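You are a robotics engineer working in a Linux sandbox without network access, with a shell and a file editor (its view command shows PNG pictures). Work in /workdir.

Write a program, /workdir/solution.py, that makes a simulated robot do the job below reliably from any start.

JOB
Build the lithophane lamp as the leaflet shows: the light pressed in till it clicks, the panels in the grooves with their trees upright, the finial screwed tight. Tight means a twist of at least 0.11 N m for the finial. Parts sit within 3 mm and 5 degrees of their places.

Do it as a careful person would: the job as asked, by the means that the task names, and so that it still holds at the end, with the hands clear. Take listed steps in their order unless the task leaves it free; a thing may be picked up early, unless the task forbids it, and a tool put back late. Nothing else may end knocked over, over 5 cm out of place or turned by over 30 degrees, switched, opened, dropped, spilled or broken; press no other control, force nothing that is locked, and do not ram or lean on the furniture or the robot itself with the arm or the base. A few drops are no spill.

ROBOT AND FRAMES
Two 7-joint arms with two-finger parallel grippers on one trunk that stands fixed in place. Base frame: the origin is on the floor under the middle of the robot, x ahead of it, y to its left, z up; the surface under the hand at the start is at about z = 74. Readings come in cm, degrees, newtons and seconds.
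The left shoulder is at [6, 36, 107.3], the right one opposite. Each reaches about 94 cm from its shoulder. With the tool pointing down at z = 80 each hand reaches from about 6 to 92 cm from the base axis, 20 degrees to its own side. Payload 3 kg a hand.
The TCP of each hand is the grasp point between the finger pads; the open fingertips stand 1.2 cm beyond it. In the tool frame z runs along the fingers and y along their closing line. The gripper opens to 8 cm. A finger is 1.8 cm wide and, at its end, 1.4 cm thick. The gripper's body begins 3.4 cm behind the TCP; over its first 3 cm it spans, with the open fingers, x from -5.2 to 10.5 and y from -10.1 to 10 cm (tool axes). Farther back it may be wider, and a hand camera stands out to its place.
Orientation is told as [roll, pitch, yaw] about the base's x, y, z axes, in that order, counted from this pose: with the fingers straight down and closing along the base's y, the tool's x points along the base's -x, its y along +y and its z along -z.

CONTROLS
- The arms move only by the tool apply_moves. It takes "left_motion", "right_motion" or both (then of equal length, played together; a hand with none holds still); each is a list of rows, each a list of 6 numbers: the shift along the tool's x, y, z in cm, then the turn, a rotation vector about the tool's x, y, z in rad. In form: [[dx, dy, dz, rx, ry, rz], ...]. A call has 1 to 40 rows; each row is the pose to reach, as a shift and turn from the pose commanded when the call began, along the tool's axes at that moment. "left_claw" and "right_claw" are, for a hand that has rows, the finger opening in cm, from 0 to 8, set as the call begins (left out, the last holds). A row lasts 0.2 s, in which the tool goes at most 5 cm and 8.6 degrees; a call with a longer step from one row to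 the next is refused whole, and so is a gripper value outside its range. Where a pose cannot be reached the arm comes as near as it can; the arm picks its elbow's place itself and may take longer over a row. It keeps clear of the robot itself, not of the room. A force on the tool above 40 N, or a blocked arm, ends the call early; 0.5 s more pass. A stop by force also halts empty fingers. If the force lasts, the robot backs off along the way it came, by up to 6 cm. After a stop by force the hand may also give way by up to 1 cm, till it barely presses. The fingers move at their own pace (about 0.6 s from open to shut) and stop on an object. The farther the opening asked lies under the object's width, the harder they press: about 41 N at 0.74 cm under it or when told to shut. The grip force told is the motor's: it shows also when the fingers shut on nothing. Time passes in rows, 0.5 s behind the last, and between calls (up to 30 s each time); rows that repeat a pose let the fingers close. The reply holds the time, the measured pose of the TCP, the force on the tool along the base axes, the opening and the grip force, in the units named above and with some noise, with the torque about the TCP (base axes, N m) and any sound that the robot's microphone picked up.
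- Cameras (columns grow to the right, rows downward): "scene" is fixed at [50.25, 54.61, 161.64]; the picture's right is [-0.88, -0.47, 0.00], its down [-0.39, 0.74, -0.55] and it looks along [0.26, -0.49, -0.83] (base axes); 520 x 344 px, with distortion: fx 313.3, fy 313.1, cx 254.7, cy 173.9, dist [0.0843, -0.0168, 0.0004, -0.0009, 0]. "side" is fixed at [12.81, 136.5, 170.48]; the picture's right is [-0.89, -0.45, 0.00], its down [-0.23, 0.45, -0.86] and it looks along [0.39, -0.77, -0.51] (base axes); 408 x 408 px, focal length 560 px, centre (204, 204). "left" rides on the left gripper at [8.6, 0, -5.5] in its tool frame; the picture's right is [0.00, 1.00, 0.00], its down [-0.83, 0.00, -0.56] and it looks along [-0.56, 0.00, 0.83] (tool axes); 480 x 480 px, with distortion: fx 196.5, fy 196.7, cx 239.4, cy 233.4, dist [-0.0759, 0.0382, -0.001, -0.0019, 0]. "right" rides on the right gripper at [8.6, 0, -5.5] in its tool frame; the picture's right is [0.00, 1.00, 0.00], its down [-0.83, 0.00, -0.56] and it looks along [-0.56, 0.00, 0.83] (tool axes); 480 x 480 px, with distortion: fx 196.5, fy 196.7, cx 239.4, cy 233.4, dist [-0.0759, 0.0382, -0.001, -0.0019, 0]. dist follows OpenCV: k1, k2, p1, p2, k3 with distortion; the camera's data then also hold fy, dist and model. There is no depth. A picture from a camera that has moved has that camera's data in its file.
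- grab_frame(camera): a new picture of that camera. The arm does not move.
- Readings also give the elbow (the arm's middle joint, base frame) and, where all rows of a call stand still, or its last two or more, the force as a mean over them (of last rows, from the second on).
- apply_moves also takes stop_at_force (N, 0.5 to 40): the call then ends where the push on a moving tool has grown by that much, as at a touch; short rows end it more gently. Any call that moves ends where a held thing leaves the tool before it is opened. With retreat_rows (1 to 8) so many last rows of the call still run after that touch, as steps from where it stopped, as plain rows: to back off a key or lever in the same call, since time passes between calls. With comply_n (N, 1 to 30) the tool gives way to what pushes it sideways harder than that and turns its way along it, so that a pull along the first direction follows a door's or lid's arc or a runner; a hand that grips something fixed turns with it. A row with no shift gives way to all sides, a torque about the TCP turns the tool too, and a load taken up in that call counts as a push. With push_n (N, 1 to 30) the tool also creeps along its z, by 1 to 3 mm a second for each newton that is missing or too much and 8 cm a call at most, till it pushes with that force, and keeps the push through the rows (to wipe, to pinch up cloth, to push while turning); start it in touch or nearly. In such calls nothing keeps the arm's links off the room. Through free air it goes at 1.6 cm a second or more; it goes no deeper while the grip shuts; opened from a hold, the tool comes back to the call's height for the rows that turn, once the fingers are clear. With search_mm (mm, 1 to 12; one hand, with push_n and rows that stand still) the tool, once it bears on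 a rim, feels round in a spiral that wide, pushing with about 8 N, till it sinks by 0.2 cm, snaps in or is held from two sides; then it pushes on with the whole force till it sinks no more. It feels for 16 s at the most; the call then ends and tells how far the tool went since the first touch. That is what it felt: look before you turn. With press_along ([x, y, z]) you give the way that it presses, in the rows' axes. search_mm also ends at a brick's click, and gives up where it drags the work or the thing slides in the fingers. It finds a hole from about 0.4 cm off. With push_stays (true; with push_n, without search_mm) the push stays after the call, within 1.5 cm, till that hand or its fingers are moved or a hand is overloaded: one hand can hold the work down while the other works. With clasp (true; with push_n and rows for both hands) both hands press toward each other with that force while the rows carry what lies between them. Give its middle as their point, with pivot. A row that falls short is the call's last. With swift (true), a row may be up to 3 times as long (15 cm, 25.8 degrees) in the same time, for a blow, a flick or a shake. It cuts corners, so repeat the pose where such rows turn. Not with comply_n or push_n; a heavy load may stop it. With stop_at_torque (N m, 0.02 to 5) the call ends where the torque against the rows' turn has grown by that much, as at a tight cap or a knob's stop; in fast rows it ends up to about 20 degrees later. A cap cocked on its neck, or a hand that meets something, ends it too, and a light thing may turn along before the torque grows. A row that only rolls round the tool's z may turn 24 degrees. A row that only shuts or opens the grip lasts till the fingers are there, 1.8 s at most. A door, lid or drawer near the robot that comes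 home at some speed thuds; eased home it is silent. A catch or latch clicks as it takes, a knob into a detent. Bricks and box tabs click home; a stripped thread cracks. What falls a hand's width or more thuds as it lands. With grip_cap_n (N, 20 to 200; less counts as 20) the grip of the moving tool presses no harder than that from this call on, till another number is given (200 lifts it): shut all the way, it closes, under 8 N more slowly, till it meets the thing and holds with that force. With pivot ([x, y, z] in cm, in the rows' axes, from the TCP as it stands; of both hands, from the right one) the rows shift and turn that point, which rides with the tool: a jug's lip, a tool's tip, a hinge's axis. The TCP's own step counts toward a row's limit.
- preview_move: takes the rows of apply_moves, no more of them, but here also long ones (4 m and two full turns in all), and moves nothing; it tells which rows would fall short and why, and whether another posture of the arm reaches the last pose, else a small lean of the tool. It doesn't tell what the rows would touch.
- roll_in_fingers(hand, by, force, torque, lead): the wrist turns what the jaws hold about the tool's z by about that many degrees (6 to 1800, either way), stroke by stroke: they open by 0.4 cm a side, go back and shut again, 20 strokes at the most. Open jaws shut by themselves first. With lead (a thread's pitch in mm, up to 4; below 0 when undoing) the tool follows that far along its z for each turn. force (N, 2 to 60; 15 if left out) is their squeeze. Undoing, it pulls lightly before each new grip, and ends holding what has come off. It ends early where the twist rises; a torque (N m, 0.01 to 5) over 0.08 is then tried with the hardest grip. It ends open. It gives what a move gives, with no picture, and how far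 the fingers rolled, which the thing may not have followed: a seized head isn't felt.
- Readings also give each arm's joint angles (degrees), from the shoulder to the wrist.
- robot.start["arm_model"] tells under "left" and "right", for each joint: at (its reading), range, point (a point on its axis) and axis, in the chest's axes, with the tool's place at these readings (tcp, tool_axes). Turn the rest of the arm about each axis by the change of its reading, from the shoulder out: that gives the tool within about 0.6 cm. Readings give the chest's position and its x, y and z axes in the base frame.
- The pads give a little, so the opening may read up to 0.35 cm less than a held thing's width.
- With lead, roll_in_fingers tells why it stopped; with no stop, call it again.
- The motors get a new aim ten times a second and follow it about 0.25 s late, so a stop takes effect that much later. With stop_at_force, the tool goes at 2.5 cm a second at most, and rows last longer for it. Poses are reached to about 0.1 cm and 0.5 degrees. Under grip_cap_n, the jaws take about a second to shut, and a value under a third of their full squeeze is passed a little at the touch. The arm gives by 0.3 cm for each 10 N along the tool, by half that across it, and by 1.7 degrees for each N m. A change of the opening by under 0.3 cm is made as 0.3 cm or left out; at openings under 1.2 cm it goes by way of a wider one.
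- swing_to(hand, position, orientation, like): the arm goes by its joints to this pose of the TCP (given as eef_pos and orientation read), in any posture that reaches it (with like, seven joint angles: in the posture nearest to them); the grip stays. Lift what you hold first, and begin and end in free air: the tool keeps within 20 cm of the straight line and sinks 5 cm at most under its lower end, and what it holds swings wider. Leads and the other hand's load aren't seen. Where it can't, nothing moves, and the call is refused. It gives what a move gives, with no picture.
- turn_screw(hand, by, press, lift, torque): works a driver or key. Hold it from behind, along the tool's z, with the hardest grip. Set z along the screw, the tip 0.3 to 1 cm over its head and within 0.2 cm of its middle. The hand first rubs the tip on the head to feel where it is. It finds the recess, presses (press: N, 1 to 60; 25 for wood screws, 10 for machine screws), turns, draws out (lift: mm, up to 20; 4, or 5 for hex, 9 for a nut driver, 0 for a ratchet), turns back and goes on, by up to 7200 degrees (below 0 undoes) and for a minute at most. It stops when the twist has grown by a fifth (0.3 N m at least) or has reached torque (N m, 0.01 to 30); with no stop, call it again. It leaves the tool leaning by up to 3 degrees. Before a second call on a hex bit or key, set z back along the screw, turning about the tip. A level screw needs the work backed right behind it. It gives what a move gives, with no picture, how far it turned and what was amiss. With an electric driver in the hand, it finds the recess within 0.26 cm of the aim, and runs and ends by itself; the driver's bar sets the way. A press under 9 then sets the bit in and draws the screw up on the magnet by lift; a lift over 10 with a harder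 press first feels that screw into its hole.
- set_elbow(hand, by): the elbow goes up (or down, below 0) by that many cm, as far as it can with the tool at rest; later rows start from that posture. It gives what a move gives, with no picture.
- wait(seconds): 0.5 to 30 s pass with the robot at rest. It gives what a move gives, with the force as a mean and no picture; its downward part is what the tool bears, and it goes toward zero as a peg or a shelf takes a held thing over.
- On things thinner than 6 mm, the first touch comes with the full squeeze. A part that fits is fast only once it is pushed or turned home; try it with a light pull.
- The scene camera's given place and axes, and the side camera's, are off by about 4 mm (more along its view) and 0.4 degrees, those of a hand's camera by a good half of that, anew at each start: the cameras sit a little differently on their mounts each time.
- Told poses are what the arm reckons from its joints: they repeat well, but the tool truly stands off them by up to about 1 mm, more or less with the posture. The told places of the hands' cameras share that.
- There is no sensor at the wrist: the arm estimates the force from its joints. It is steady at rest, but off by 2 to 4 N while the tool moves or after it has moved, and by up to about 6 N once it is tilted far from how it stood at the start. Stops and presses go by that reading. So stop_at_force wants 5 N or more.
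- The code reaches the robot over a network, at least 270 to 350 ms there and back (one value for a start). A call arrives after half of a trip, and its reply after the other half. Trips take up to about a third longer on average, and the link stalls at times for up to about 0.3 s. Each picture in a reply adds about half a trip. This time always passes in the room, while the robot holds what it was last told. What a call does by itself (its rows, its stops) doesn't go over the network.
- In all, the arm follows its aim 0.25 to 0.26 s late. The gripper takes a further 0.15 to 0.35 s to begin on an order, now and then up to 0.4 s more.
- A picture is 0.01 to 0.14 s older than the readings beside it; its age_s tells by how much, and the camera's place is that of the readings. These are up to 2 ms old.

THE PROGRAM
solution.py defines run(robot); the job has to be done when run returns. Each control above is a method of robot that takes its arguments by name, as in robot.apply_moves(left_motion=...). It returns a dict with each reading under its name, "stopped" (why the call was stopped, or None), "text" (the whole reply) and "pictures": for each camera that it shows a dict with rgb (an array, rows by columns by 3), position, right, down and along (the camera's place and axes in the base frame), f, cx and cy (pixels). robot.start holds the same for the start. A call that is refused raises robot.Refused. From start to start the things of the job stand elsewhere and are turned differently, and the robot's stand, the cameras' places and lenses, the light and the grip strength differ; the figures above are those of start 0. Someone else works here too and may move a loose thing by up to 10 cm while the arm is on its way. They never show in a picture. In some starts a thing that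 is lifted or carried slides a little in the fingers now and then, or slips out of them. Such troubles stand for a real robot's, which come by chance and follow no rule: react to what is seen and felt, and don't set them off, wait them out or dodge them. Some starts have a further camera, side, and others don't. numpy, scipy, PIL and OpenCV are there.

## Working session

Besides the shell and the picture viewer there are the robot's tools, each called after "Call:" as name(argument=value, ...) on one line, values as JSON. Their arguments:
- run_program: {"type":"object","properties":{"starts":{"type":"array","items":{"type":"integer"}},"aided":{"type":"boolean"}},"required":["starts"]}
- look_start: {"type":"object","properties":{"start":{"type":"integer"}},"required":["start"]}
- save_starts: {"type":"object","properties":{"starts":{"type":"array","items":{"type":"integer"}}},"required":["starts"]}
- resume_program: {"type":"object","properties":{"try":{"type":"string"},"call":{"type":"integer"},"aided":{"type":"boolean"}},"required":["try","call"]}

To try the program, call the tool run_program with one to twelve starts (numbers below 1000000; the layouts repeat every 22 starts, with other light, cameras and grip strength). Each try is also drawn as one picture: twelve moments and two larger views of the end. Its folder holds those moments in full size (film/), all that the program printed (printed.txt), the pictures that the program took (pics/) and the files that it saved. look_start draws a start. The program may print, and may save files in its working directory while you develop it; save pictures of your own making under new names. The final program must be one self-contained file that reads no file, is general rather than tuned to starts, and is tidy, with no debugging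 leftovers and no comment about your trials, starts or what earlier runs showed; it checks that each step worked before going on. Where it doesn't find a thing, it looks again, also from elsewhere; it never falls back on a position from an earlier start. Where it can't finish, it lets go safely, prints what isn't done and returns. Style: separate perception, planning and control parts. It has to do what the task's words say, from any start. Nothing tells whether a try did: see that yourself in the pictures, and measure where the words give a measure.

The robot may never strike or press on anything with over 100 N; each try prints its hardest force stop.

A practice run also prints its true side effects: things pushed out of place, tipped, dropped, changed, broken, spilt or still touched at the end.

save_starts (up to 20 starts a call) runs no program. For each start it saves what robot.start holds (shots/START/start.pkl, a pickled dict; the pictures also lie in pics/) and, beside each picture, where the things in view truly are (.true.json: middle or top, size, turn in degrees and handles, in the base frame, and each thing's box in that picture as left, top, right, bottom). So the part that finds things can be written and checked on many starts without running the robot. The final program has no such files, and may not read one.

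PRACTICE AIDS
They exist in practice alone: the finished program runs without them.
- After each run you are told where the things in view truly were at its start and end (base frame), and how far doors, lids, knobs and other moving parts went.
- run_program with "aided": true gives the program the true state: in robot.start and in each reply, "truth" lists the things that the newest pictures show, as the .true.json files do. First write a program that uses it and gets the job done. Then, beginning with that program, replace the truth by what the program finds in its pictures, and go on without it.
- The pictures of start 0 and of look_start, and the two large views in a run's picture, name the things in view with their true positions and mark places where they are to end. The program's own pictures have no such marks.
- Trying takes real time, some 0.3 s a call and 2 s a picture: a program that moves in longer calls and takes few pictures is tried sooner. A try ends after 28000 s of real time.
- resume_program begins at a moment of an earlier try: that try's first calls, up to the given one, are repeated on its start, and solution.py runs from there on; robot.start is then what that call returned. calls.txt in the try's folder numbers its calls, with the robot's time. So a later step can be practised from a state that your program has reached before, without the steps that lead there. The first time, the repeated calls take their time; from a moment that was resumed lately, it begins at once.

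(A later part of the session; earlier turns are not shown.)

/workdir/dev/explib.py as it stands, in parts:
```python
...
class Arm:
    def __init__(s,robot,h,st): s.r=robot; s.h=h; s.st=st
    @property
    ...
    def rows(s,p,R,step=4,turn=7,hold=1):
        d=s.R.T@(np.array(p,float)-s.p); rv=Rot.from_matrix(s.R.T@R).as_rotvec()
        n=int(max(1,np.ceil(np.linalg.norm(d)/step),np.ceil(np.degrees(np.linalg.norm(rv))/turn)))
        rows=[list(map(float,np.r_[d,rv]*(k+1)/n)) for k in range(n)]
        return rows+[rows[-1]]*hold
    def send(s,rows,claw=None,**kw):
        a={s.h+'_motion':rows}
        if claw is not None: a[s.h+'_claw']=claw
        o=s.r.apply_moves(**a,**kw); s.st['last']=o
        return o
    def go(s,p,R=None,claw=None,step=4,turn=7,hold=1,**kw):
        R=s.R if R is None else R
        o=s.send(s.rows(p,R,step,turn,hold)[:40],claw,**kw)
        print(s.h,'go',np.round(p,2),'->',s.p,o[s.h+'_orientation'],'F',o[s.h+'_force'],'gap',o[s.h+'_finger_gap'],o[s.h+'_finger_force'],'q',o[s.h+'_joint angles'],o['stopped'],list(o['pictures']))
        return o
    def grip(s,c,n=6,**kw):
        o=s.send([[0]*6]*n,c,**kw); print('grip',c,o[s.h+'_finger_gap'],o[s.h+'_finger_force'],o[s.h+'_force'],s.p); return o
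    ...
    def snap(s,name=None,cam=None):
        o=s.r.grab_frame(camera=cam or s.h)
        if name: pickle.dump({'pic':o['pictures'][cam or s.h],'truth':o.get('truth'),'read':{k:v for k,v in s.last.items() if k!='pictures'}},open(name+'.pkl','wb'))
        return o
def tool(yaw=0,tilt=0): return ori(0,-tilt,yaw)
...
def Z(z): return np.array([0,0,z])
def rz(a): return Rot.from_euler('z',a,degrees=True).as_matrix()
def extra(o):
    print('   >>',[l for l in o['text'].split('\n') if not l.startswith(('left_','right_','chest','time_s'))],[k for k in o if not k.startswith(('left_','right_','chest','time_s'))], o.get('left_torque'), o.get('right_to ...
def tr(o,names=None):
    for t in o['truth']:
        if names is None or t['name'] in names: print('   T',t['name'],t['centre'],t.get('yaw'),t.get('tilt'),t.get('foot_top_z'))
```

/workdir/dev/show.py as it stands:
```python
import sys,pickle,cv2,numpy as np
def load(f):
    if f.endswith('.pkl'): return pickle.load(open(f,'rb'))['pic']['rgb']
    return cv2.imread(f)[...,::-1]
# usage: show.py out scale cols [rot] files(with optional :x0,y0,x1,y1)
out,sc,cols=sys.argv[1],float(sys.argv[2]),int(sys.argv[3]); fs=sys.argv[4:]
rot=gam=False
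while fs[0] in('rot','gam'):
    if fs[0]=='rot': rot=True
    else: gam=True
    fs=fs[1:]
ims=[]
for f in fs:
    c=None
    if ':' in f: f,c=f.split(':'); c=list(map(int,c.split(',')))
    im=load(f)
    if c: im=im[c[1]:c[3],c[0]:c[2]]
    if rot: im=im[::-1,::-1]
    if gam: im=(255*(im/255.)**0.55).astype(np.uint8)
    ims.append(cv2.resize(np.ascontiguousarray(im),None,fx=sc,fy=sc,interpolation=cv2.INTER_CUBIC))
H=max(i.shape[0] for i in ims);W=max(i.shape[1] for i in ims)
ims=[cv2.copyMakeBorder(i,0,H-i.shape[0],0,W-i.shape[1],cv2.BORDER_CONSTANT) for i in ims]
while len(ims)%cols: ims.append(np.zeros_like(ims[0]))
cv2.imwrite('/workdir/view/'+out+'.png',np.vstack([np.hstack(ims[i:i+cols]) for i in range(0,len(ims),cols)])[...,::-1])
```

View /workdir/view/a.png

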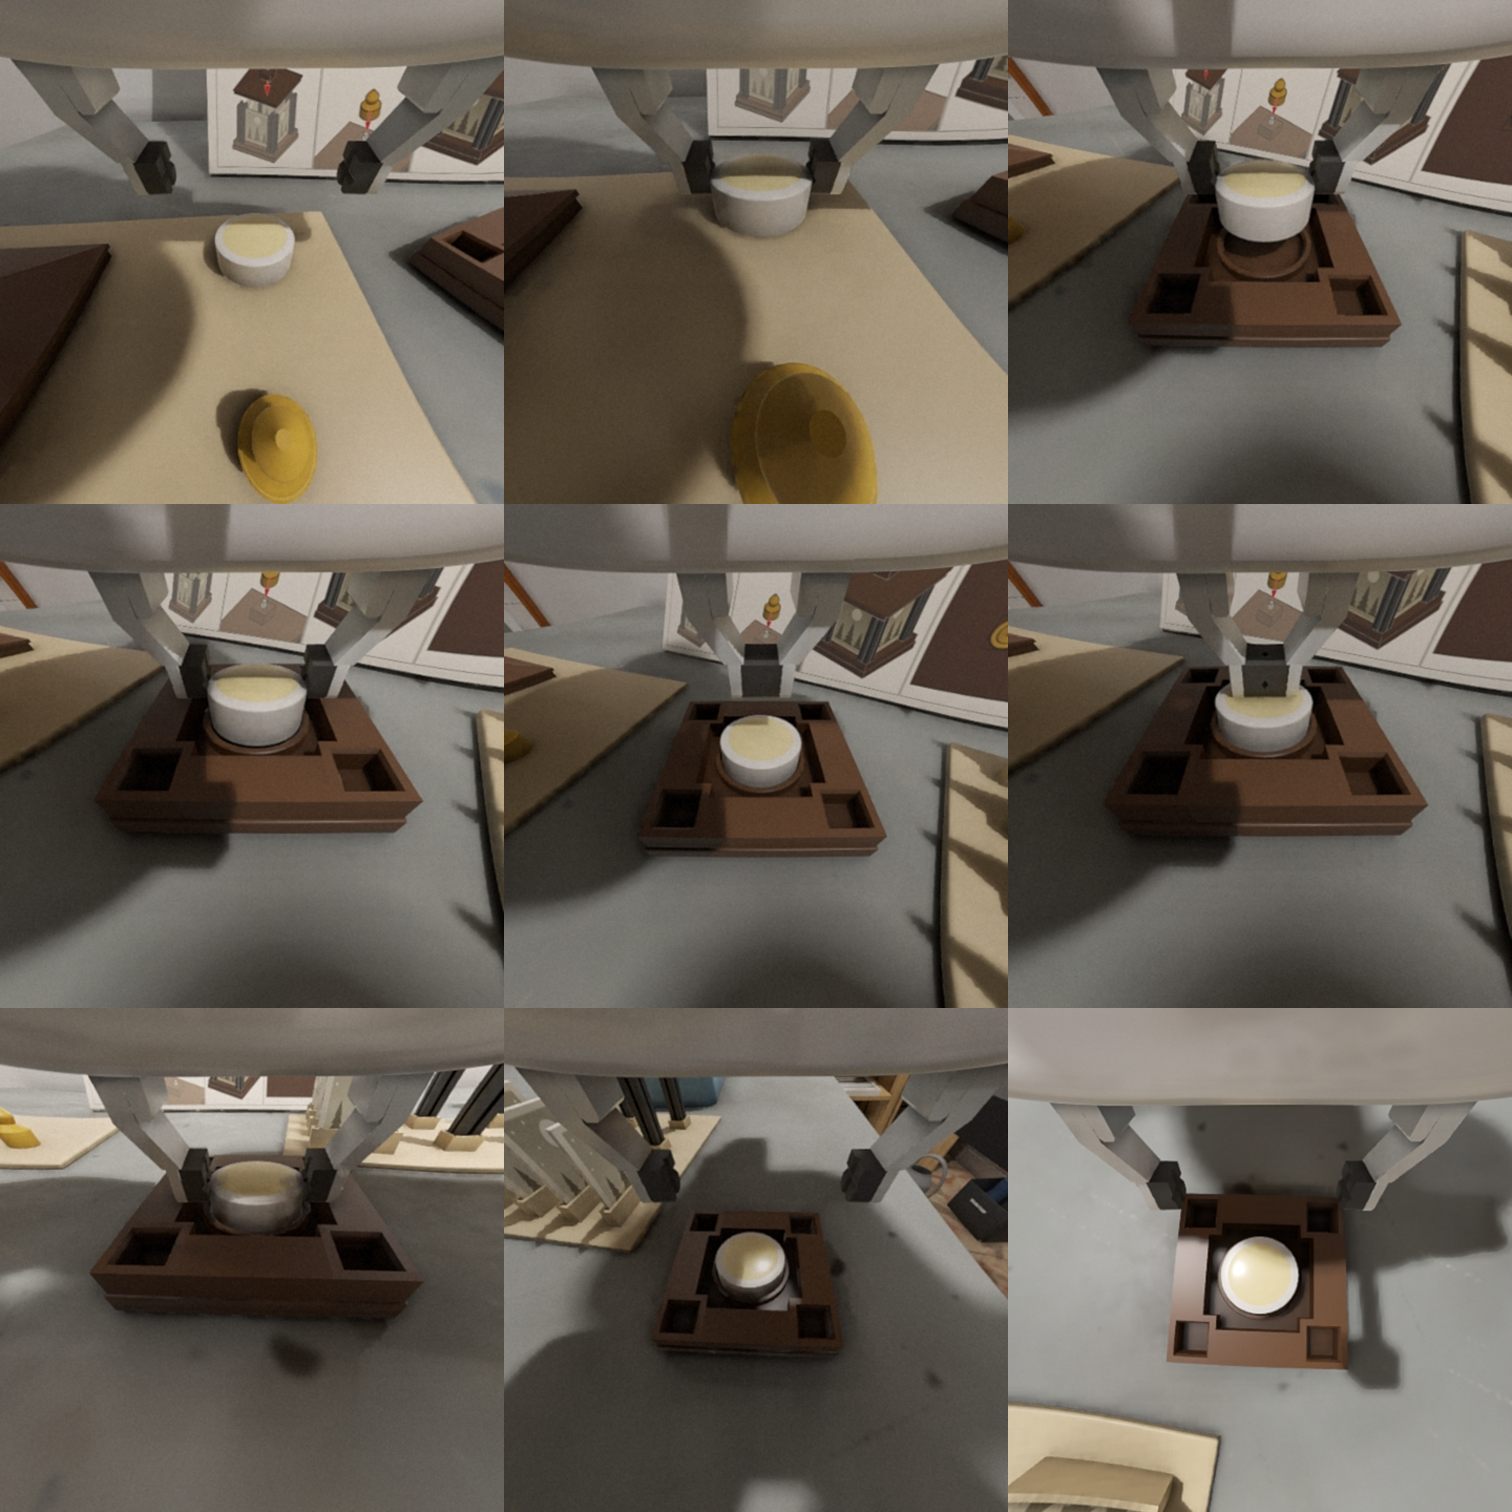

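```bash
cd /workdir; python3 - <<'EOF'
s=open('dev/explib.py').read()
s=s.replace("def __init__(s,robot,h,st): s.r=robot; s.h=h; s.st=st","def __init__(s,robot,h,st): s.r=robot; s.h=h; s.st=st; s.cp=s.p; s.cR=s.R")
s=s.replace("d=s.R.T@(np.array(p,float)-s.p); rv=Rot.from_matrix(s.R.T@R).as_rotvec()","d=s.cR.T@(np.array(p,float)-s.cp); rv=Rot.from_matrix(s.cR.T@R).as_rotvec()")
s=s.replace("s.st['last']=o\n        return o","""s.st['last']=o
        s.cp=s.cp+s.cR@np.array(rows[-1][:3]); s.cR=s.cR@Rot.from_rotvec(rows[-1][3:]).as_matrix()
        if o['stopped'] or np.linalg.norm(s.cp-s.p)>0.25: s.cp=s.p; s.cR=s.R
        return o""")
s=s.replace(",'q',o[s.h+'_joint angles'],o['stopped'],list(o['pictures']))",",'q4',o[s.h+'_joint angles'][3],(o['stopped'] or '')[:70],o.get('heard',''))")
s=s.replace("print('   >>',[l for l in o['text'].split('\\n') if not l.startswith(('left_','right_','chest','time_s'))],[k for k in o if not k.startswith(('left_','right_','chest','time_s'))],","print('   >>',[l for l in o['text'].split('\\n') if not l.startswith(('left_','right_','chest','time_s','left joints','right joints'))],")
open('dev/explib.py','w').write(s)
EOF
cat dev/explib.py > solution.py; cat >> solution.py <<'EOF'
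def run(robot):
    st={'last':robot.start}
    L=Arm(robot,'left',st); A=Arm(robot,'right',st)
    W=np.array([60.6,2.0,0]); wy=-2
    posts=[(73.7,-18.4,0),(72.5,-26.2,0),(82.0,-19.7,10),(80.7,-27.6,10)]
    socks=[(4.15,4.15),(4.15,-4.15),(-4.15,4.15),(-4.15,-4.15)]
    for k,((x,y,t),s) in enumerate(zip(posts,socks)):
        R=tool(-9,t); P=np.array([x,y,0])
        A.go(P+Z(92),R,claw=4); A.go(P+Z(87),R); A.snap(f'post{k}_a')
        A.go(P+Z(83.6),R,step=1,stop_at_force=8); A.grip(0); tr(A.snap(f'post{k}_b'),['grooved post'])
        A.go(P+Z(96),R,step=2)
        S=W+rz(wy)@np.array([*s,0]); R=tool(wy,t)
        A.go(S+Z(96),R,step=3); A.go(S+Z(86.4),R,step=2);  tr(A.snap(f'post{k}_c'),['grooved post'])
        extra(A.go(S+Z(83.8),R,step=0.3,stop_at_force=6))
        A.grip(4); A.go(S+Z(90),R); tr(A.snap(f'post{k}_d'),['grooved post','lamp base'])
    panels=[(73.1,-7.6,0),(77.4,-8.3,5),(81.7,-9.0,12),(86.1,-9.7,22)]
    sides=[(4.15,0,0),(0,4.15,90),(0,-4.15,90),(-4.15,0,0)]
    for k,((x,y,t),s) in enumerate(zip(panels,sides)):
        R=tool(-9,t); P=np.array([x,y,0])
        A.go(P+Z(91),R,claw=8); A.go(P+Z(86),R); A.snap(f'pan{k}_a')
        A.go(P+Z(82.1),R,step=1,stop_at_force=8); A.grip(0,grip_cap_n=25); tr(A.snap(f'pan{k}_b'),['picture panel'])
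        A.go(P+Z(95),R,step=2)
        S=W+rz(wy)@np.array([*s[:2],0]); R=tool(wy+s[2],t)
        A.go(S+Z(95),R,step=3); A.go(S+Z(93.5),R,step=2);  tr(A.snap(f'pan{k}_c'),['picture panel'])
        extra(A.go(S+Z(86.9),R,step=0.5,stop_at_force=6)); A.snap(f'pan{k}_d')
        extra(A.grip(8)); A.go(S+Z(91),R); tr(A.snap(f'pan{k}_e'),['picture panel','lamp base','grooved post'])
    A.go([55,-25,95],tool())
EOF
```

```text
(no output)
```

Call:
resume_program(try="runs/005_start0", call=59, aided=true)

```text
start 0: the program ran to its end; ended at 296 s after 117 calls; force stops 1, the hardest at 40 N; side effects: none; picture: runs/006_start0/film.png
truly, at the start (base frame, cm): lamp base middle [81.0, 8.7, 75.2], turned -65.0 degrees; grooved post middle [73.7, -18.4, 79.6], turned -99.0 degrees; picture panel middle [73.1, -7.6, 78.6], turned -99.0 degrees; grooved post middle [82.0, -19.7, 79.6], turned -99.0 degrees; picture panel middle [77.4, -8.3, 78.6], turned -99.0 degrees; grooved post middle [72.5, -26.2, 79.6], turned -99.0 degrees; picture panel middle [81.7, -9.0, 78.6], turned -99.0 degrees; grooved post middle [80.7, -27.6, 79.6], turned -99.0 degrees; picture panel middle [86.1, -9.7, 78.6], turned -99.0 degrees; lamp roof middle [78.1, 41.2, 76.9], turned -86.0 degrees; puck light middle [83.6, 26.5, 75.6], turned -86.0 degrees; finial middle [74.6, 25.9, 76.1], turned -86.0 degrees; lamp panel board middle [78.2, -17.1, 75.2], turned -99.0 degrees; lamp roof board middle [78.5, 35.2, 74.3], turned -86.0 degrees; orange t-shirt middle [81.1, -47.2, 77.6], its own corners (two of the hem, then the upper outer ends) [[81.6, -55.1, 74.5], [80.7, -47.9, 74.5], [90.9, -42.2, 74.5], [73.4, -52.6, 74.5]], the middle of its top edge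 [83.4, -38.8, 74.9], 21% lying open
truly, at the end (base frame, cm): lamp base middle [60.5, 2.0, 75.2], turned -91.0 degrees; grooved post middle [65.2, 5.9, 80.3], turned -91.0 degrees; picture panel middle [60.0, 2.3, 77.7], turned -87.0 degrees; grooved post middle [56.1, 7.2, 80.4], turned -92.0 degrees; picture panel middle [60.6, 3.2, 78.0], turned 49.0 degrees; grooved post middle [64.4, -2.6, 80.3], turned -92.0 degrees; picture panel middle [60.4, -2.3, 81.8], turned -8.0 degrees; grooved post middle [56.4, -3.3, 80.5], turned -92.0 degrees; picture panel middle [59.9, 2.0, 78.5], turned -97.0 degrees; lamp roof middle [78.1, 41.2, 76.9], turned -86.0 degrees; puck light middle [60.5, 2.0, 76.2], turned -82.0 degrees; finial middle [74.6, 25.9, 76.1], turned -86.0 degrees; lamp roof board middle [78.5, 35.2, 74.3], turned -86.0 degrees; lamp panel board middle [78.2, -17.0, 75.2], turned -99.0 degrees; orange t-shirt middle [81.1, -47.2, 77.6], its own corners (two of the hem, then the upper outer ends) [[81.6, -55.1, 74.5], [80.7, -47.9, 74.5], [90.9, -42.2, 74.5], [73.4, -52.6, 74.5]], the middle of its top edge [83.4, -38.8, 74.9], 21% lying open; laundry bin middle [82.0, -47.5, 78.2], turned 0.0 degrees
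ooved post [64.4, -2.1, 80.2] -93.0 0 [75.2, 85.2]
   T picture panel [60.4, -1.9, 82.9] -3.0 1 [78.9, 86.9]
   T grooved post [56.4, -3.2, 80.4] -92.0 17 [75.4, 85.5]
   T picture panel [86.1, -9.7, 78.6] -99.0 0 [74.6, 82.6]
right go [86.1 -9.7 91. ] -> [86.13 -9.6  91.07] [0.1, -22.1, -8.8] F [1.6, 2.5, 1.0] gap 8.0 0.0 q4 58.7  
right go [86.1 -9.7 86. ] -> [86.15 -9.65 86.05] [0.1, -22.2, -8.7] F [1.5, 2.0, -2.3] gap 8.0 0.0 q4 57.7  
right go [86.1 -9.7 82.1] -> [86.1  -9.63 82.19] [0.1, -22.2, -8.7] F [0.8, 1.7, 2.3] gap 8.0 0.1 q4 55.5  
grip 0 7.06 24.3 [1.0, 1.7, 2.1] [86.1  -9.63 82.19]
   T picture panel [60.0, 2.1, 77.8] -84.0 84 [76.6, 79.0]
   T picture panel [60.6, 3.1, 77.9] 52.0 88 [76.9, 78.9]
   T picture panel [60.4, -1.9, 82.9] -3.0 1 [78.9, 86.9]
   T picture panel [86.1, -9.6, 78.6] -99.0 0 [74.6, 82.6]
right go [86.1 -9.7 95. ] -> [86.12 -9.63 95.04] [0.1, -22.2, -8.7] F [1.2, 2.0, 0.1] gap 7.06 23.5 q4 58.3  
right go [56.45  2.14 95.  ] -> [56.39  2.14 95.04] [-0.1, -22.3, -1.6] F [0.5, 2.1, -1.6] gap 7.06 24.3 q4 120.5  
right go [56.45  2.14 93.5 ] -> [56.42  2.13 93.54] [-0.1, -22.3, -1.6] F [1.5, -0.3, 0.9] gap 7.06 24.4 q4 120.7  
   T picture panel [60.0, 2.1, 77.8] -84.0 84 [76.6, 79.0]
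   T picture panel [60.6, 3.1, 77.9] 52.0 88 [76.9, 78.9]
   T picture panel [60.4, -1.9, 82.9] -3.0 1 [78.9, 86.9]
   T picture panel [56.4, 2.1, 89.9] -92.0 0 [85.9, 94.0]
right go [56.45  2.14 86.9 ] -> [56.42  2.09 87.13] [-0.1, -22.2, -1.7] F [2.1, -0.2, 4.2] gap 7.06 23.9 q4 120.4  
   >> ['stops so far: 1, the hardest at 40 N'] [-0.06, 0.06, -0.11] [-0.13, 0.37, 0.11]
grip 8 8.0 0.0 [2.0, -0.2, 0.5] [56.46  2.11 86.98]
   >> ['stops so far: 1, the hardest at 40 N'] [-0.08, 0.01, -0.1] [-0.19, 0.35, -0.07]
right go [56.45  2.14 91.  ] -> [56.47  2.12 91.07] [-0.1, -22.2, -1.7] F [1.5, 0.5, 0.4] gap 8.0 0.3 q4 120.7  
   T lamp base [60.5, 2.0, 75.2] -91.0 0 [74.0, 76.4]
   T grooved post [65.2, 5.9, 80.3] -91.0 7 [75.2, 85.3]
   T picture panel [60.0, 2.3, 77.7] -87.0 83 [76.8, 78.6]
   T grooved post [56.1, 7.2, 80.4] -92.0 16 [75.3, 85.6]
   T picture panel [60.6, 3.2, 78.0] 49.0 98 [77.2, 78.8]
   T grooved post [64.4, -2.6, 80.3] -92.0 7 [75.2, 85.4]
   T picture panel [60.4, -2.3, 81.8] -8.0 8 [77.6, 86.0]
   T grooved post [56.4, -3.3, 80.5] -92.0 18 [75.4, 85.5]
   T picture panel [59.9, 2.0, 78.5] -97.0 98 [77.5, 79.4]
right go [ 55 -25  95] -> [ 55.1  -25.09  95.1 ] [0.1, -0.1, 0.1] F [-0.5, 0.7, -0.9] gap 8.0 0.1 q4 135.4
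```

```bash
cd /workdir/runs/006_start0; grep -v '74.6, 8[24].6' printed.txt | head -112 | cut -c1-170 | sed 's/right go //; s/stops so far.*N.\]//' | grep -v '\(9[126]\|87\|90\)\. \] ->'; python3 ../../dev/show.py a 1.05 3 rot post0_a.pkl post0_c.pkl post3_c.pkl pan0_a.pkl pan0_c.pkl pan0_d.pkl pan0_e.pkl pan3_b.pkl pan3_c.pkl
```

```text
[ 73.7 -18.4  83.6] -> [ 73.79 -18.45  83.59] [0.2, 0.0, -9.0] F [1.0, 0.2, 0.0] gap 4.0 0.0 q4 90.2  
grip 0 1.8 40.8 [1.0, 0.3, 0.1] [ 73.79 -18.45  83.61]
[64.89  6.   96.  ] -> [64.96  6.01 96.03] [0.2, 0.0, -2.1] F [0.4, -0.7, -0.4] gap 1.8 41.8 q4 80.5  
[64.89  6.   86.4 ] -> [65.01  5.94 86.42] [0.2, 0.0, -2.1] F [-0.3, -1.3, 1.0] gap 1.8 40.8 q4 82.8  
   T grooved post [64.9, 6.0, 82.4] -92.0 0 [77.4, 87.4]
[64.89  6.   83.8 ] -> [64.99  5.95 85.28] [0.1, 0.0, -2.1] F [1.0, 0.6, -0.1] gap 1.8 40.5 q4 82.7 stopped in row 7 (right hand): the force on the tool changed 
   >> ['stops so far: 1, the hardest at 40 N', "stopped in row 7 (right hand): the force on the tool changed by as much as was asked; the commanded pose now lies on the r
grip 4 4.0 0.1 [1.1, 0.7, 0.1] [64.99  5.95 85.28]
[64.89  6.   90.  ] -> [64.88  6.02 89.98] [0.1, 0.0, -2.1] F [1.0, 0.4, -0.6] gap 4.0 0.1 q4 82.6  
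   T lamp base [60.6, 2.0, 75.2] -92.0 0 [74.0, 76.4]
   T grooved post [64.8, 5.8, 80.2] -92.0 0 [75.2, 85.2]
[ 72.5 -26.2  83.6] -> [ 72.48 -26.17  83.66] [0.1, -0.1, -8.8] F [-0.7, -0.4, 1.0] gap 4.0 0.1 q4 98.4  
grip 0 1.8 40.4 [-0.7, -0.3, 1.1] [ 72.47 -26.17  83.64]
   T grooved post [64.8, 5.8, 80.2] -92.0 0 [75.2, 85.2]
[64.6  -2.29 96.  ] -> [64.55 -2.17 95.99] [0.2, 0.2, -1.9] F [0.7, 1.1, -0.6] gap 1.8 40.7 q4 95.2  
[64.6  -2.29 86.4 ] -> [64.62 -2.27 86.39] [0.2, 0.2, -1.9] F [0.0, -0.1, -1.0] gap 1.8 41.2 q4 97.2  
   T grooved post [64.8, 5.8, 80.2] -92.0 0 [75.2, 85.2]
   T grooved post [64.6, -2.3, 82.4] -92.0 0 [77.4, 87.4]
[64.6  -2.29 83.8 ] -> [64.61 -2.19 84.22] [-0.1, 0.0, -1.9] F [1.5, 1.2, 1.0] gap 1.8 40.4 q4 97.1 stopped in row 10 (right hand): the force on the tool changed
   >> ['stops so far: 1, the hardest at 40 N', "stopped in row 10 (right hand): the force on the tool changed by as much as was asked; the commanded pose now lies on the 
grip 4 4.0 0.1 [1.6, 0.6, 1.0] [64.61 -2.19 84.23]
[64.6  -2.29 90.  ] -> [64.61 -2.3  89.98] [-0.1, 0.0, -1.9] F [0.0, -0.2, -1.3] gap 4.0 0.1 q4 97.0  
   T lamp base [60.6, 1.9, 75.2] -92.0 0 [74.0, 76.4]
   T grooved post [64.8, 5.8, 80.2] -92.0 0 [75.2, 85.2]
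   T grooved post [64.5, -2.2, 80.2] -92.0 0 [75.2, 85.2]
[ 82.  -19.7  83.6] -> [ 82.01 -19.71  83.5 ] [0.0, -10.1, -9.1] F [1.3, 0.7, 0.5] gap 4.0 0.1 q4 74.3  
grip 0 1.8 41.0 [1.3, 0.9, 0.8] [ 82.01 -19.71  83.52]
   T grooved post [64.8, 5.8, 80.2] -92.0 0 [75.2, 85.2]
   T grooved post [64.5, -2.2, 80.2] -92.0 0 [75.2, 85.2]
[56.6   6.29 96.  ] -> [56.58  6.28 96.  ] [0.2, -9.8, -2.0] F [1.7, 0.4, -2.3] gap 1.8 41.1 q4 106.8  
[56.6   6.29 86.4 ] -> [56.63  6.24 86.4 ] [0.2, -9.8, -2.1] F [1.8, -1.2, -0.9] gap 1.8 41.6 q4 108.1  
   T grooved post [64.8, 5.8, 80.2] -92.0 0 [75.2, 85.2]
   T grooved post [56.6, 6.3, 82.5] -92.0 0 [77.5, 87.5]
   T grooved post [64.5, -2.2, 80.2] -92.0 0 [75.2, 85.2]
[56.6   6.29 83.8 ] -> [56.62  6.29 84.11] [0.1, -9.8, -2.1] F [2.6, 0.7, -1.3] gap 1.8 41.5 q4 107.7 stopped in row 10 (right hand): the force on the tool chang
   >> ['stops so far: 1, the hardest at 40 N', "stopped in row 10 (right hand): the force on the tool changed by as much as was asked; the commanded pose now lies on the 
grip 4 4.0 0.0 [1.9, 1.1, -1.0] [56.62  6.29 84.11]
[56.6   6.29 90.  ] -> [56.62  6.28 89.97] [0.1, -9.8, -2.1] F [3.1, 1.5, -0.9] gap 4.0 0.0 q4 108.0  
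   T lamp base [60.5, 2.1, 75.2] -92.0 0 [74.0, 76.4]
   T grooved post [64.7, 6.0, 80.2] -92.0 0 [75.2, 85.2]
   T grooved post [56.6, 6.3, 80.2] -92.0 0 [75.2, 85.2]
   T grooved post [64.4, -2.1, 80.2] -92.0 0 [75.2, 85.2]
[ 80.7 -27.6  83.6] -> [ 80.73 -27.6   83.63] [0.1, -9.9, -8.9] F [0.6, 1.6, 0.0] gap 4.0 0.1 q4 83.9  
grip 0 1.8 40.8 [0.5, 1.8, 0.2] [ 80.72 -27.6   83.64]
   T grooved post [64.7, 6.0, 80.2] -92.0 0 [75.2, 85.2]
   T grooved post [56.6, 6.3, 80.2] -92.0 0 [75.2, 85.2]
   T grooved post [64.4, -2.1, 80.2] -92.0 0 [75.2, 85.2]
[56.31 -2.   96.  ] -> [56.3  -1.96 95.97] [0.2, -9.8, -2.0] F [0.1, 0.8, 1.1] gap 1.8 40.6 q4 119.5  
[56.31 -2.   86.4 ] -> [56.35 -2.03 86.42] [0.2, -9.9, -1.9] F [1.8, 1.1, -2.2] gap 1.8 40.9 q4 120.6  
   T grooved post [64.7, 6.0, 80.2] -92.0 0 [75.2, 85.2]
   T grooved post [56.6, 6.3, 80.2] -92.0 0 [75.2, 85.2]
   T grooved post [64.4, -2.1, 80.2] -92.0 0 [75.2, 85.2]
   T grooved post [56.4, -2.0, 82.4] -92.0 0 [77.4, 87.4]
[56.31 -2.   83.8 ] -> [56.33 -1.94 84.25] [0.0, -10.1, -1.9] F [0.2, 1.5, 0.4] gap 1.8 41.0 q4 120.2 stopped in row 10 (right hand): the force on the tool chang
   >> ['stops so far: 1, the hardest at 40 N', "stopped in row 10 (right hand): the force on the tool changed by as much as was asked; the commanded pose now lies on the 
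grip 4 4.0 0.2 [0.4, 0.9, -0.3] [56.33 -1.94 84.25]
[56.31 -2.   90.  ] -> [56.35 -2.02 90.  ] [0.0, -10.1, -1.9] F [0.6, 1.0, -1.3] gap 4.0 0.0 q4 120.7  
   T lamp base [60.5, 2.0, 75.2] -92.0 0 [74.0, 76.4]
   T grooved post [64.6, 5.9, 80.2] -92.0 0 [75.2, 85.2]
   T grooved post [56.6, 6.2, 80.2] -92.0 0 [75.2, 85.2]
   T grooved post [64.4, -2.1, 80.2] -92.0 0 [75.2, 85.2]
   T grooved post [56.4, -1.9, 80.2] -92.0 0 [75.2, 85.2]
[73.1 -7.6 86. ] -> [73.12 -7.68 85.98] [0.1, 0.0, -9.1] F [0.7, 0.2, -0.8] gap 8.0 0.0 q4 81.2  
[73.1 -7.6 82.1] -> [73.1  -7.66 82.06] [0.1, 0.0, -9.1] F [0.1, 1.3, 0.5] gap 8.0 0.1 q4 80.6  
grip 0 7.06 24.9 [-0.1, 1.8, 1.3] [73.12 -7.66 82.09]
[73.1 -7.6 95. ] -> [73.07 -7.6  94.97] [0.1, 0.0, -9.1] F [0.1, 0.9, -0.3] gap 7.06 24.4 q4 79.3  
[64.75  1.86 95.  ] -> [64.71  1.79 94.93] [0.2, -0.1, -2.1] F [0.5, -0.2, -1.4] gap 7.06 24.5 q4 89.4  
[64.75  1.86 93.5 ] -> [64.76  1.79 93.48] [0.1, -0.2, -2.1] F [0.3, -0.3, 0.6] gap 7.06 24.0 q4 89.9  
   T picture panel [64.7, 1.8, 90.0] -92.0 0 [86.0, 94.0]
[64.75  1.86 86.9 ] -> [64.8   1.82 92.71] [0.1, -0.2, -2.1] F [0.1, 0.1, 1.3] gap 7.06 24.7 q4 90.0 stopped in row 4 (right hand): the force on the tool changed
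   >> ['stops so far: 1, the hardest at 40 N', "stopped in row 4 (right hand): the force on the tool changed by as much as was asked; the commanded pose now lies on the r
grip 8 8.0 0.1 [0.0, -0.3, 0.0] [64.8   1.81 92.72]
   >> [' [-0.03, 0.22, -0.22] [-0.21, -0.01, 0.01]
[64.75  1.86 91.  ] -> [64.72  1.9  90.91] [-0.1, 0.2, -2.1] F [1.3, -1.1, 0.3] gap 8.0 0.0 q4 90.0  
   T lamp base [60.5, 2.0, 75.2] -92.0 0 [74.0, 76.4]
   T grooved post [64.6, 5.9, 80.2] -92.0 0 [75.2, 85.2]
   T picture panel [60.1, 1.9, 85.4] -90.0 90 [85.2, 85.5]
   T grooved post [56.6, 6.2, 80.2] -92.0 0 [75.2, 85.2]
   T grooved post [64.4, -2.1, 80.2] -92.0 0 [75.2, 85.2]
   T grooved post [56.4, -1.9, 80.2] -92.0 0 [75.2, 85.2]
[77.4 -8.3 86. ] -> [77.37 -8.31 85.89] [0.0, -4.9, -9.0] F [0.9, -0.2, 0.3] gap 8.0 0.0 q4 72.8  
[77.4 -8.3 82.1] -> [77.34 -8.31 81.98] [0.0, -4.9, -9.0] F [0.5, -0.6, 0.5] gap 8.0 0.0 q4 72.0  
grip 0 7.1 24.7 [0.7, -0.2, 0.4] [77.34 -8.32 81.97]
   T picture panel [60.1, 1.9, 85.4] -90.0 90 [85.2, 85.5]
[77.4 -8.3 95. ] -> [77.36 -8.3  94.9 ] [0.0, -4.9, -9.0] F [1.2, 1.0, -0.5] gap 7.1 25.1 q4 71.0  
[60.74  6.15 95.  ] -> [60.66  6.21 95.  ] [0.2, -5.0, 88.2] F [0.5, -2.4, -0.2] gap 7.1 25.1 q4 94.6  
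[60.74  6.15 93.5 ] -> [60.71  6.15 93.5 ] [0.2, -5.0, 88.1] F [1.4, 1.5, -0.6] gap 7.1 25.0 q4 95.1  
   T picture panel [60.1, 1.9, 85.4] -90.0 90 [85.2, 85.5]
   T picture panel [60.7, 6.2, 90.2] -2.0 0 [86.1, 94.2]
[60.74  6.15 86.9 ] -> [60.71  6.15 92.53] [0.2, -5.0, 88.1] F [2.3, -0.5, 0.9] gap 7.1 24.4 q4 95.4 stopped in row 4 (right hand): the force on the tool changed
   >> ['stops so far: 1, the hardest at 40 N', "stopped in row 4 (right hand): the force on the tool changed by as much as was asked; the commanded pose now lies on the r
grip 8 8.0 0.1 [2.2, -0.6, 0.9] [60.71  6.14 92.53]
   >> [' [0.05, 0.26, -0.14] [-0.13, 0.05, 0.02]
[60.74  6.15 91.  ] -> [60.73  6.17 91.03] [0.2, -5.0, 88.1] F [1.0, -0.2, 1.0] gap 8.0 0.0 q4 95.6  
   T lamp base [60.5, 2.0, 75.2] -92.0 0 [74.0, 76.4]
   T grooved post [64.6, 5.9, 80.2] -92.0 0 [75.2, 85.2]
   T picture panel [59.5, 2.0, 78.3] -91.0 94 [76.4, 80.2]
   T grooved post [56.0, 6.2, 80.3] -92.0 8 [75.2, 85.4]
```

View /workdir/view/a.png

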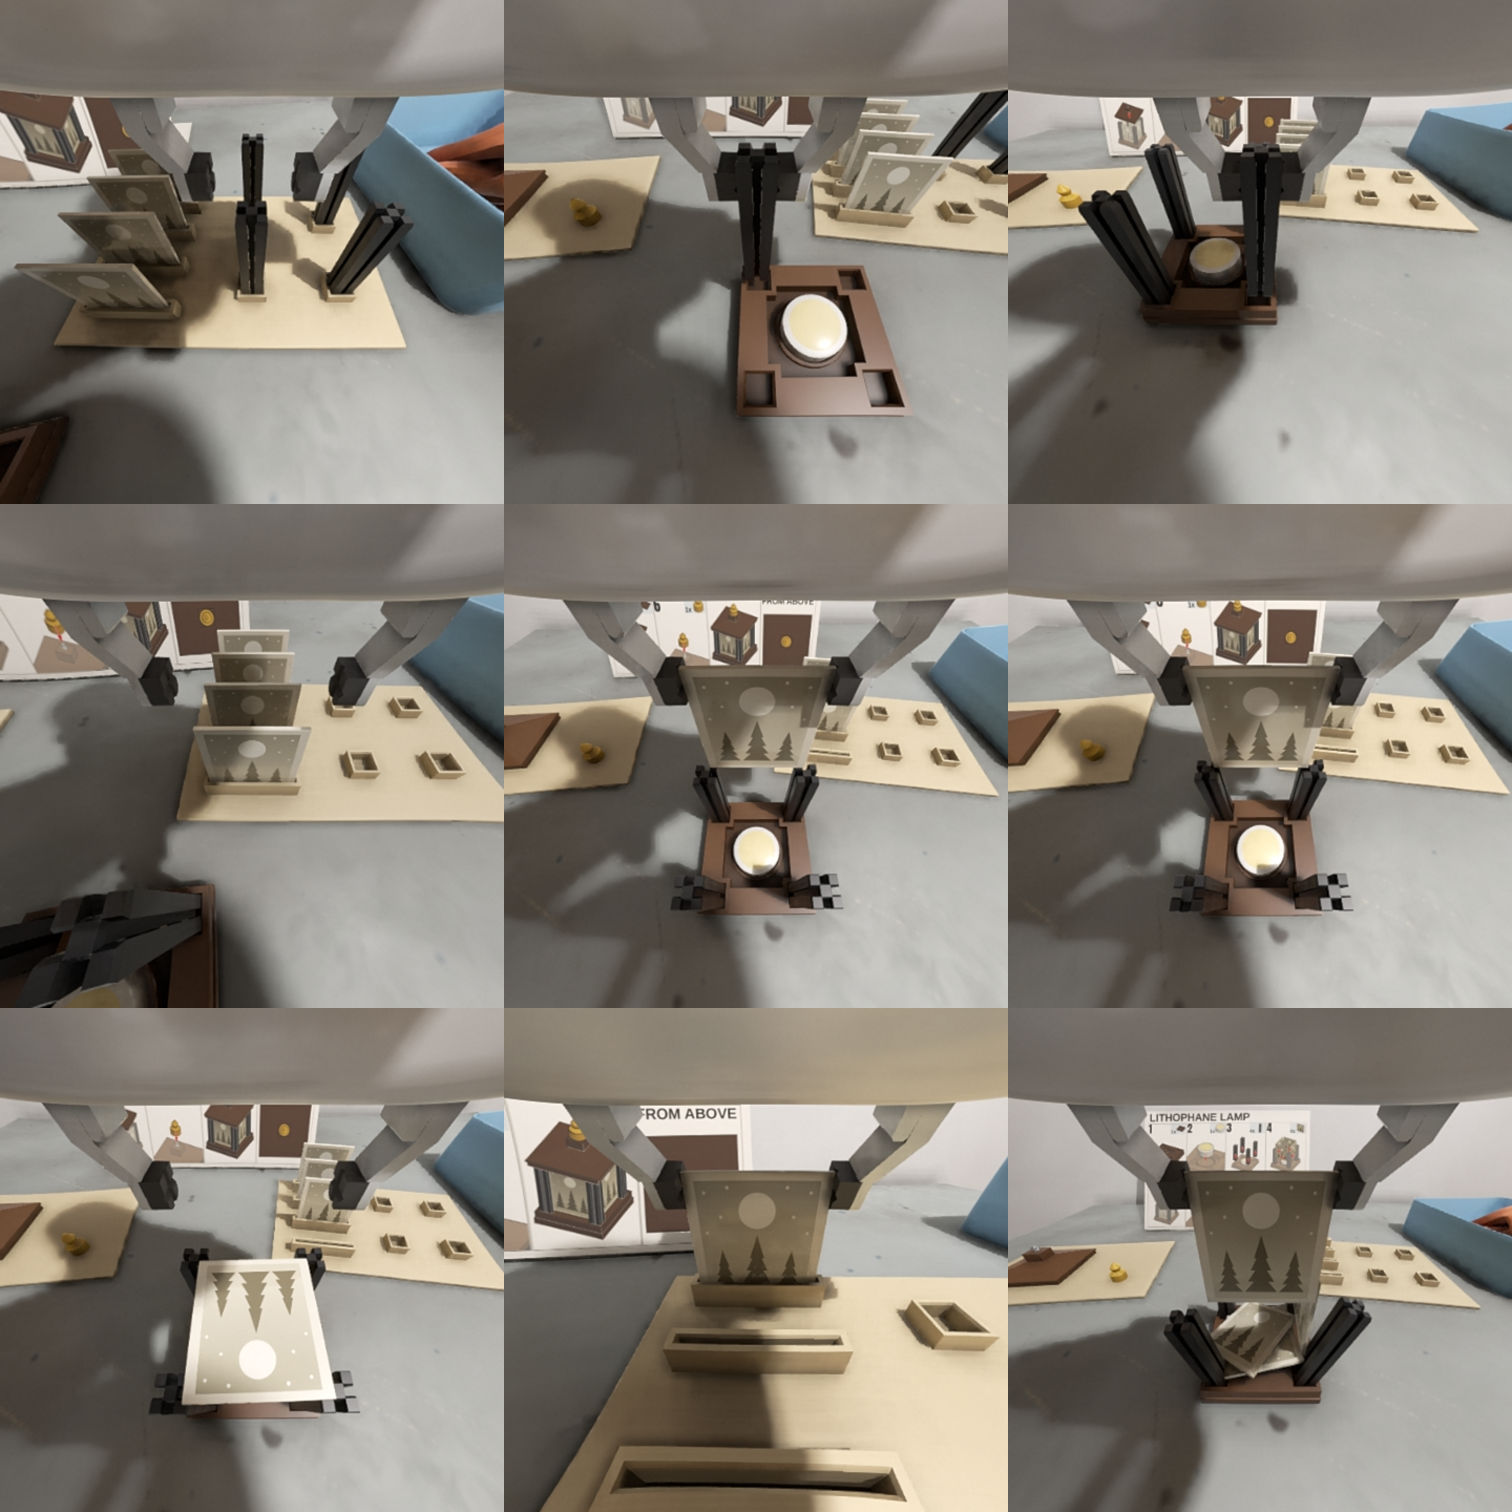

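```bash
cd /workdir; sed -n '108,120p' runs/006_start0/calls.txt; cat dev/explib.py > solution.py; cat >> solution.py <<'EOF'
def run(robot):
    st={'last':robot.wait(seconds=0.5)}
    L=Arm(robot,'left',st); A=Arm(robot,'right',st)
    W=np.array([60.5,2.0,0]); wy=-1.5
    L.go([60.5,24,90],tool(-90,25))
    panels=[(73.1,-7.6,0),(77.4,-8.3,5),(81.7,-9.0,12),(86.1,-9.7,22)]
    sides=[(4.05,0,0),(0,4.05,90),(0,-4.05,90),(-4.05,0,0)]
    for k,((x,y,t),s) in enumerate(zip(panels,sides)):
        R=tool(-9,t); P=np.array([x,y,0])
        A.go(P+Z(91),R,claw=8); 
        A.go(P+Z(82.1),R,step=1.5); A.grip(0,grip_cap_n=25)
        A.go(P+Z(95),R,step=2)
        S=W+rz(wy)@np.array([*s[:2],0]); R=tool(wy+s[2],t)
        A.go(S+Z(95),R,step=3); aim=S.copy()
        for att in range(4):
            A.go(aim+Z(93.3),R,step=2); o=A.snap(f'pan{k}_c{att}'); L.snap(f'pan{k}_s{att}')
            ps=sorted([np.array(t['centre']) for t in o['truth'] if t['name']=='grooved post'],key=lambda p:np.linalg.norm((p-S)[:2]))[:2]
            pn=[np.array(t['centre']) for t in o['truth'] if t['name']=='picture panel' and t['centre'][2]>87][0]
            d=(ps[0]+ps[1])/2-pn; d[2]=0; print('posts',ps,'panel',pn); aim=aim+d
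            o=A.go(aim+Z(91.5),R,step=0.3,stop_at_force=6)
            if not o['stopped']: break
        extra(A.go(aim+Z(86.9),R,step=0.5,stop_at_force=6))
        extra(A.grip(8)); A.go(S+Z(91),R); tr(A.snap(f'pan{k}_e'),['picture panel','lamp base','grooved post'])
    A.go([60.5,-22,88],tool(90,35))
    P=np.array([78.1,41.2,0]); R=tool(4,0)
    L.go([70,35,92],R,claw=6); L.go(P+Z(84),R); L.snap('roof_a'); L.go(P+Z(78.3),R,step=0.5,stop_at_force=6); L.grip(0); L.snap('roof_b')
    L.go(P+Z(95),R,step=2); R=tool(wy,0); L.go(W+Z(98),R,step=3); tr(L.snap('roof_c'),['lamp roof','lamp base'])
    A.go([60.5,-14,92],tool(90,80)); A.snap('roof_under');
    A.go([60.5,-14,92],tool(90,50)); A.snap('roof_under2');  A.go([60.5,-20,88],tool(90,35))
    L.go(W+Z(90),R,step=2); L.snap('roof_d'); A.snap('roof_ds')
    L.go(W+Z(87.5),R,step=0.3,stop_at_force=6); tr(L.snap('roof_e'),['lamp roof','lamp base']); A.snap('roof_es')
    L.grip(6); L.go(W+Z(94),R); tr(L.snap('roof_f'))
    P=np.array([74.6,25.9,0]); R=tool(0,0)
    L.go(P+Z(90),R,claw=5); L.go(P+Z(81),R); L.snap('fin_a'); L.go(P+Z(76.1),R,step=0.5,stop_at_force=6); L.snap('fin_a2'); L.grip(0); L.snap('fin_b')
    L.go(P+Z(95),R,step=2); L.go(W+Z(96),R,step=3); tr(L.snap('fin_c'),['finial','lamp roof'])
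    A.go([60.5,-14,92],tool(90,80)); A.snap('fin_under'); A.go([60.5,-20,88],tool(90,35))
    L.go(W+Z(92),R,step=3); tr(L.snap('fin_d'),['finial','lamp roof']); A.snap('fin_ds')
EOF
```

```text
108 182.4 s apply_moves
109 185.8 s apply_moves
110 187.7 s apply_moves
111 188.0 s grab_frame
112 190.9 s apply_moves
113 193.3 s apply_moves
114 194.7 s apply_moves
115 194.9 s grab_frame
116 197.0 s apply_moves
117 198.4 s apply_moves
118 198.7 s grab_frame
119 201.4 s apply_moves
120 204.2 s apply_moves
```

Call:
resume_program(try="runs/006_start0", call=115, aided=true)

```text
start 0: the program ran to its end; ended at 369 s after 98 calls; force stops 0; side effects: lamp finial is still touched; picture: runs/007_start0/film.png
truly, at the start (base frame, cm): lamp base middle [81.0, 8.7, 75.2], turned -65.0 degrees; grooved post middle [73.7, -18.4, 79.6], turned -99.0 degrees; picture panel middle [73.1, -7.6, 78.6], turned -99.0 degrees; grooved post middle [82.0, -19.7, 79.6], turned -99.0 degrees; picture panel middle [77.4, -8.3, 78.6], turned -99.0 degrees; grooved post middle [72.5, -26.2, 79.6], turned -99.0 degrees; picture panel middle [81.7, -9.0, 78.6], turned -99.0 degrees; grooved post middle [80.7, -27.6, 79.6], turned -99.0 degrees; picture panel middle [86.1, -9.7, 78.6], turned -99.0 degrees; lamp roof middle [78.1, 41.2, 76.9], turned -86.0 degrees; puck light middle [83.6, 26.5, 75.6], turned -86.0 degrees; finial middle [74.6, 25.9, 76.1], turned -86.0 degrees; lamp panel board middle [78.2, -17.1, 75.2], turned -99.0 degrees; lamp roof board middle [78.5, 35.2, 74.3], turned -86.0 degrees; orange t-shirt middle [81.1, -47.2, 77.6], its own corners (two of the hem, then the upper outer ends) [[81.6, -55.1, 74.5], [80.7, -47.9, 74.5], [90.9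, -42.2, 74.5], [73.4, -52.6, 74.5]], the middle of its top edge [83.4, -38.8, 74.9], 21% lying open
truly, at the end (base frame, cm): lamp base middle [60.5, 1.9, 75.2], turned -91.0 degrees; grooved post middle [64.5, 5.9, 80.2], turned -92.0 degrees; grooved post middle [56.6, 6.1, 80.2], turned -91.0 degrees; picture panel middle [60.6, 6.0, 80.4], turned -1.0 degrees; grooved post middle [64.4, -2.2, 80.2], turned -91.0 degrees; picture panel middle [60.4, -2.1, 80.4], turned -2.0 degrees; grooved post middle [56.4, -2.0, 80.2], turned -92.0 degrees; picture panel middle [56.5, 2.0, 80.4], turned -92.0 degrees; lamp roof middle [60.5, 2.0, 86.8], turned -92.0 degrees; puck light middle [60.5, 1.9, 76.2], turned -82.0 degrees; finial middle [60.5, 2.0, 92.0], turned -86.0 degrees; lamp panel board middle [78.2, -17.0, 75.2], turned -99.0 degrees; orange t-shirt middle [81.1, -47.2, 77.6], its own corners (two of the hem, then the upper outer ends) [[81.6, -55.1, 74.5], [80.7, -47.9, 74.5], [90.9, -42.2, 74.5], [73.4, -52.6, 74.5]], the middle of its top edge [83.4, -38.8, 74.9], 21% lying open; laundry bin middle [82.0, -47.5, 78.2], turned 0.0 degrees; lamp roof board middle [78.5, 35.2, 74.3], turned -86.0 degrees; lamp leaflet middle [104.6, 9.7, 87.3], turned -93.0 degrees
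.  87.5] -> [60.54  1.99 88.35] [0.0, -0.2, -1.4] F [0.8, 1.1, -0.1] gap 2.53 41.5 q4 106.3 stopped in row 9 (left hand): the force on the tool changed by as much 
   T lamp base [60.5, 1.9, 75.2] -91.0 0 [74.0, 76.4]
   T lamp roof [60.5, 2.0, 86.9] -91.0 0 [84.5, 89.2]
grip 6 6.02 0.0 [0.7, 1.0, -0.3] [60.55  1.99 88.35]
left go [60.5  2.  94. ] -> [60.46  2.   94.02] [-0.1, -0.3, -1.4] F [-0.5, 0.2, -3.3] gap 6.02 0.1 q4 105.3  
   T lamp base [60.5, 1.9, 75.2] -91.0 0 [74.0, 76.4]
   T grooved post [64.5, 5.9, 80.2] -92.0 0 [75.2, 85.2]
   T picture panel [64.5, 1.8, 80.4] -91.0 0 [76.4, 84.4]
   T grooved post [56.6, 6.1, 80.2] -91.0 0 [75.2, 85.2]
   T picture panel [60.6, 6.0, 80.4] -1.0 0 [76.4, 84.4]
   T grooved post [64.4, -2.2, 80.2] -91.0 0 [75.2, 85.2]
   T picture panel [60.4, -2.1, 80.4] -2.0 0 [76.4, 84.4]
   T grooved post [56.4, -2.0, 80.2] -92.0 0 [75.2, 85.2]
   T picture panel [56.5, 2.0, 80.4] -92.0 0 [76.4, 84.4]
   T lamp roof [60.5, 2.0, 86.8] -92.0 0 [84.5, 89.2]
   T puck light [60.5, 1.9, 76.2] -82.0 0 [75.2, 77.2]
   T finial [74.6, 25.9, 76.1] -86.0 0 [74.6, 77.7]
   T lamp panel board [78.2, -17.0, 75.2] -99.0 0 [74.0, 76.4]
   T orange t-shirt [81.1, -47.2, 77.6] None None None
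   T laundry bin [82.0, -47.5, 78.2] 0.0 0 [74.0, 82.5]
   T lamp roof board [78.5, 35.2, 74.3] -86.0 0 [74.0, 74.6]
left go [74.6 25.9 90. ] -> [74.54 25.93 89.93] [-0.2, 0.2, -0.2] F [0.1, 0.5, -1.3] gap 5.03 0.0 q4 92.1  
left go [74.6 25.9 81. ] -> [74.61 25.96 80.93] [-0.1, 0.2, -0.2] F [0.7, 0.1, -2.1] gap 5.03 0.0 q4 91.5  
left go [74.6 25.9 76.1] -> [74.57 25.92 76.08] [-0.1, 0.2, -0.2] F [0.8, 0.4, -0.1] gap 5.03 0.1 q4 89.6  
grip 0 2.39 41.1 [0.7, 0.3, -0.1] [74.58 25.93 76.1 ]
left go [74.6 25.9 95. ] -> [74.52 25.9  94.93] [-0.1, 0.2, -0.2] F [-0.3, 1.1, -2.3] gap 2.39 41.5 q4 90.7  
left go [60.5  2.  96. ] -> [60.48  1.99 95.94] [-0.1, 0.2, -0.2] F [-0.7, 0.7, -1.6] gap 2.39 41.1 q4 104.3  
   T lamp roof [60.5, 2.0, 86.8] -92.0 0 [84.5, 89.2]
   T finial [60.5, 2.0, 96.0] -86.0 0 [94.4, 97.5]
right go [ 60.5 -14.   92. ] -> [ 60.56 -13.98  92.12] [-1.1, -79.6, 91.3] F [0.3, 1.0, 2.4] gap 8.0 0.0 q4 125.6  
right go [ 60.5 -20.   88. ] -> [ 60.6  -19.97  88.16] [0.0, -34.5, 90.2] F [-1.1, -0.1, 0.7] gap 8.0 0.1 q4 127.4  
left go [60.5  2.  92. ] -> [60.47  2.01 91.98] [-0.1, 0.1, -0.2] F [-0.3, 1.4, -0.9] gap 2.39 41.1 q4 105.6  
   T lamp roof [60.5, 2.0, 86.8] -92.0 0 [84.5, 89.2]
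   T finial [60.5, 2.0, 92.0] -86.0 0 [90.4, 93.6]
```

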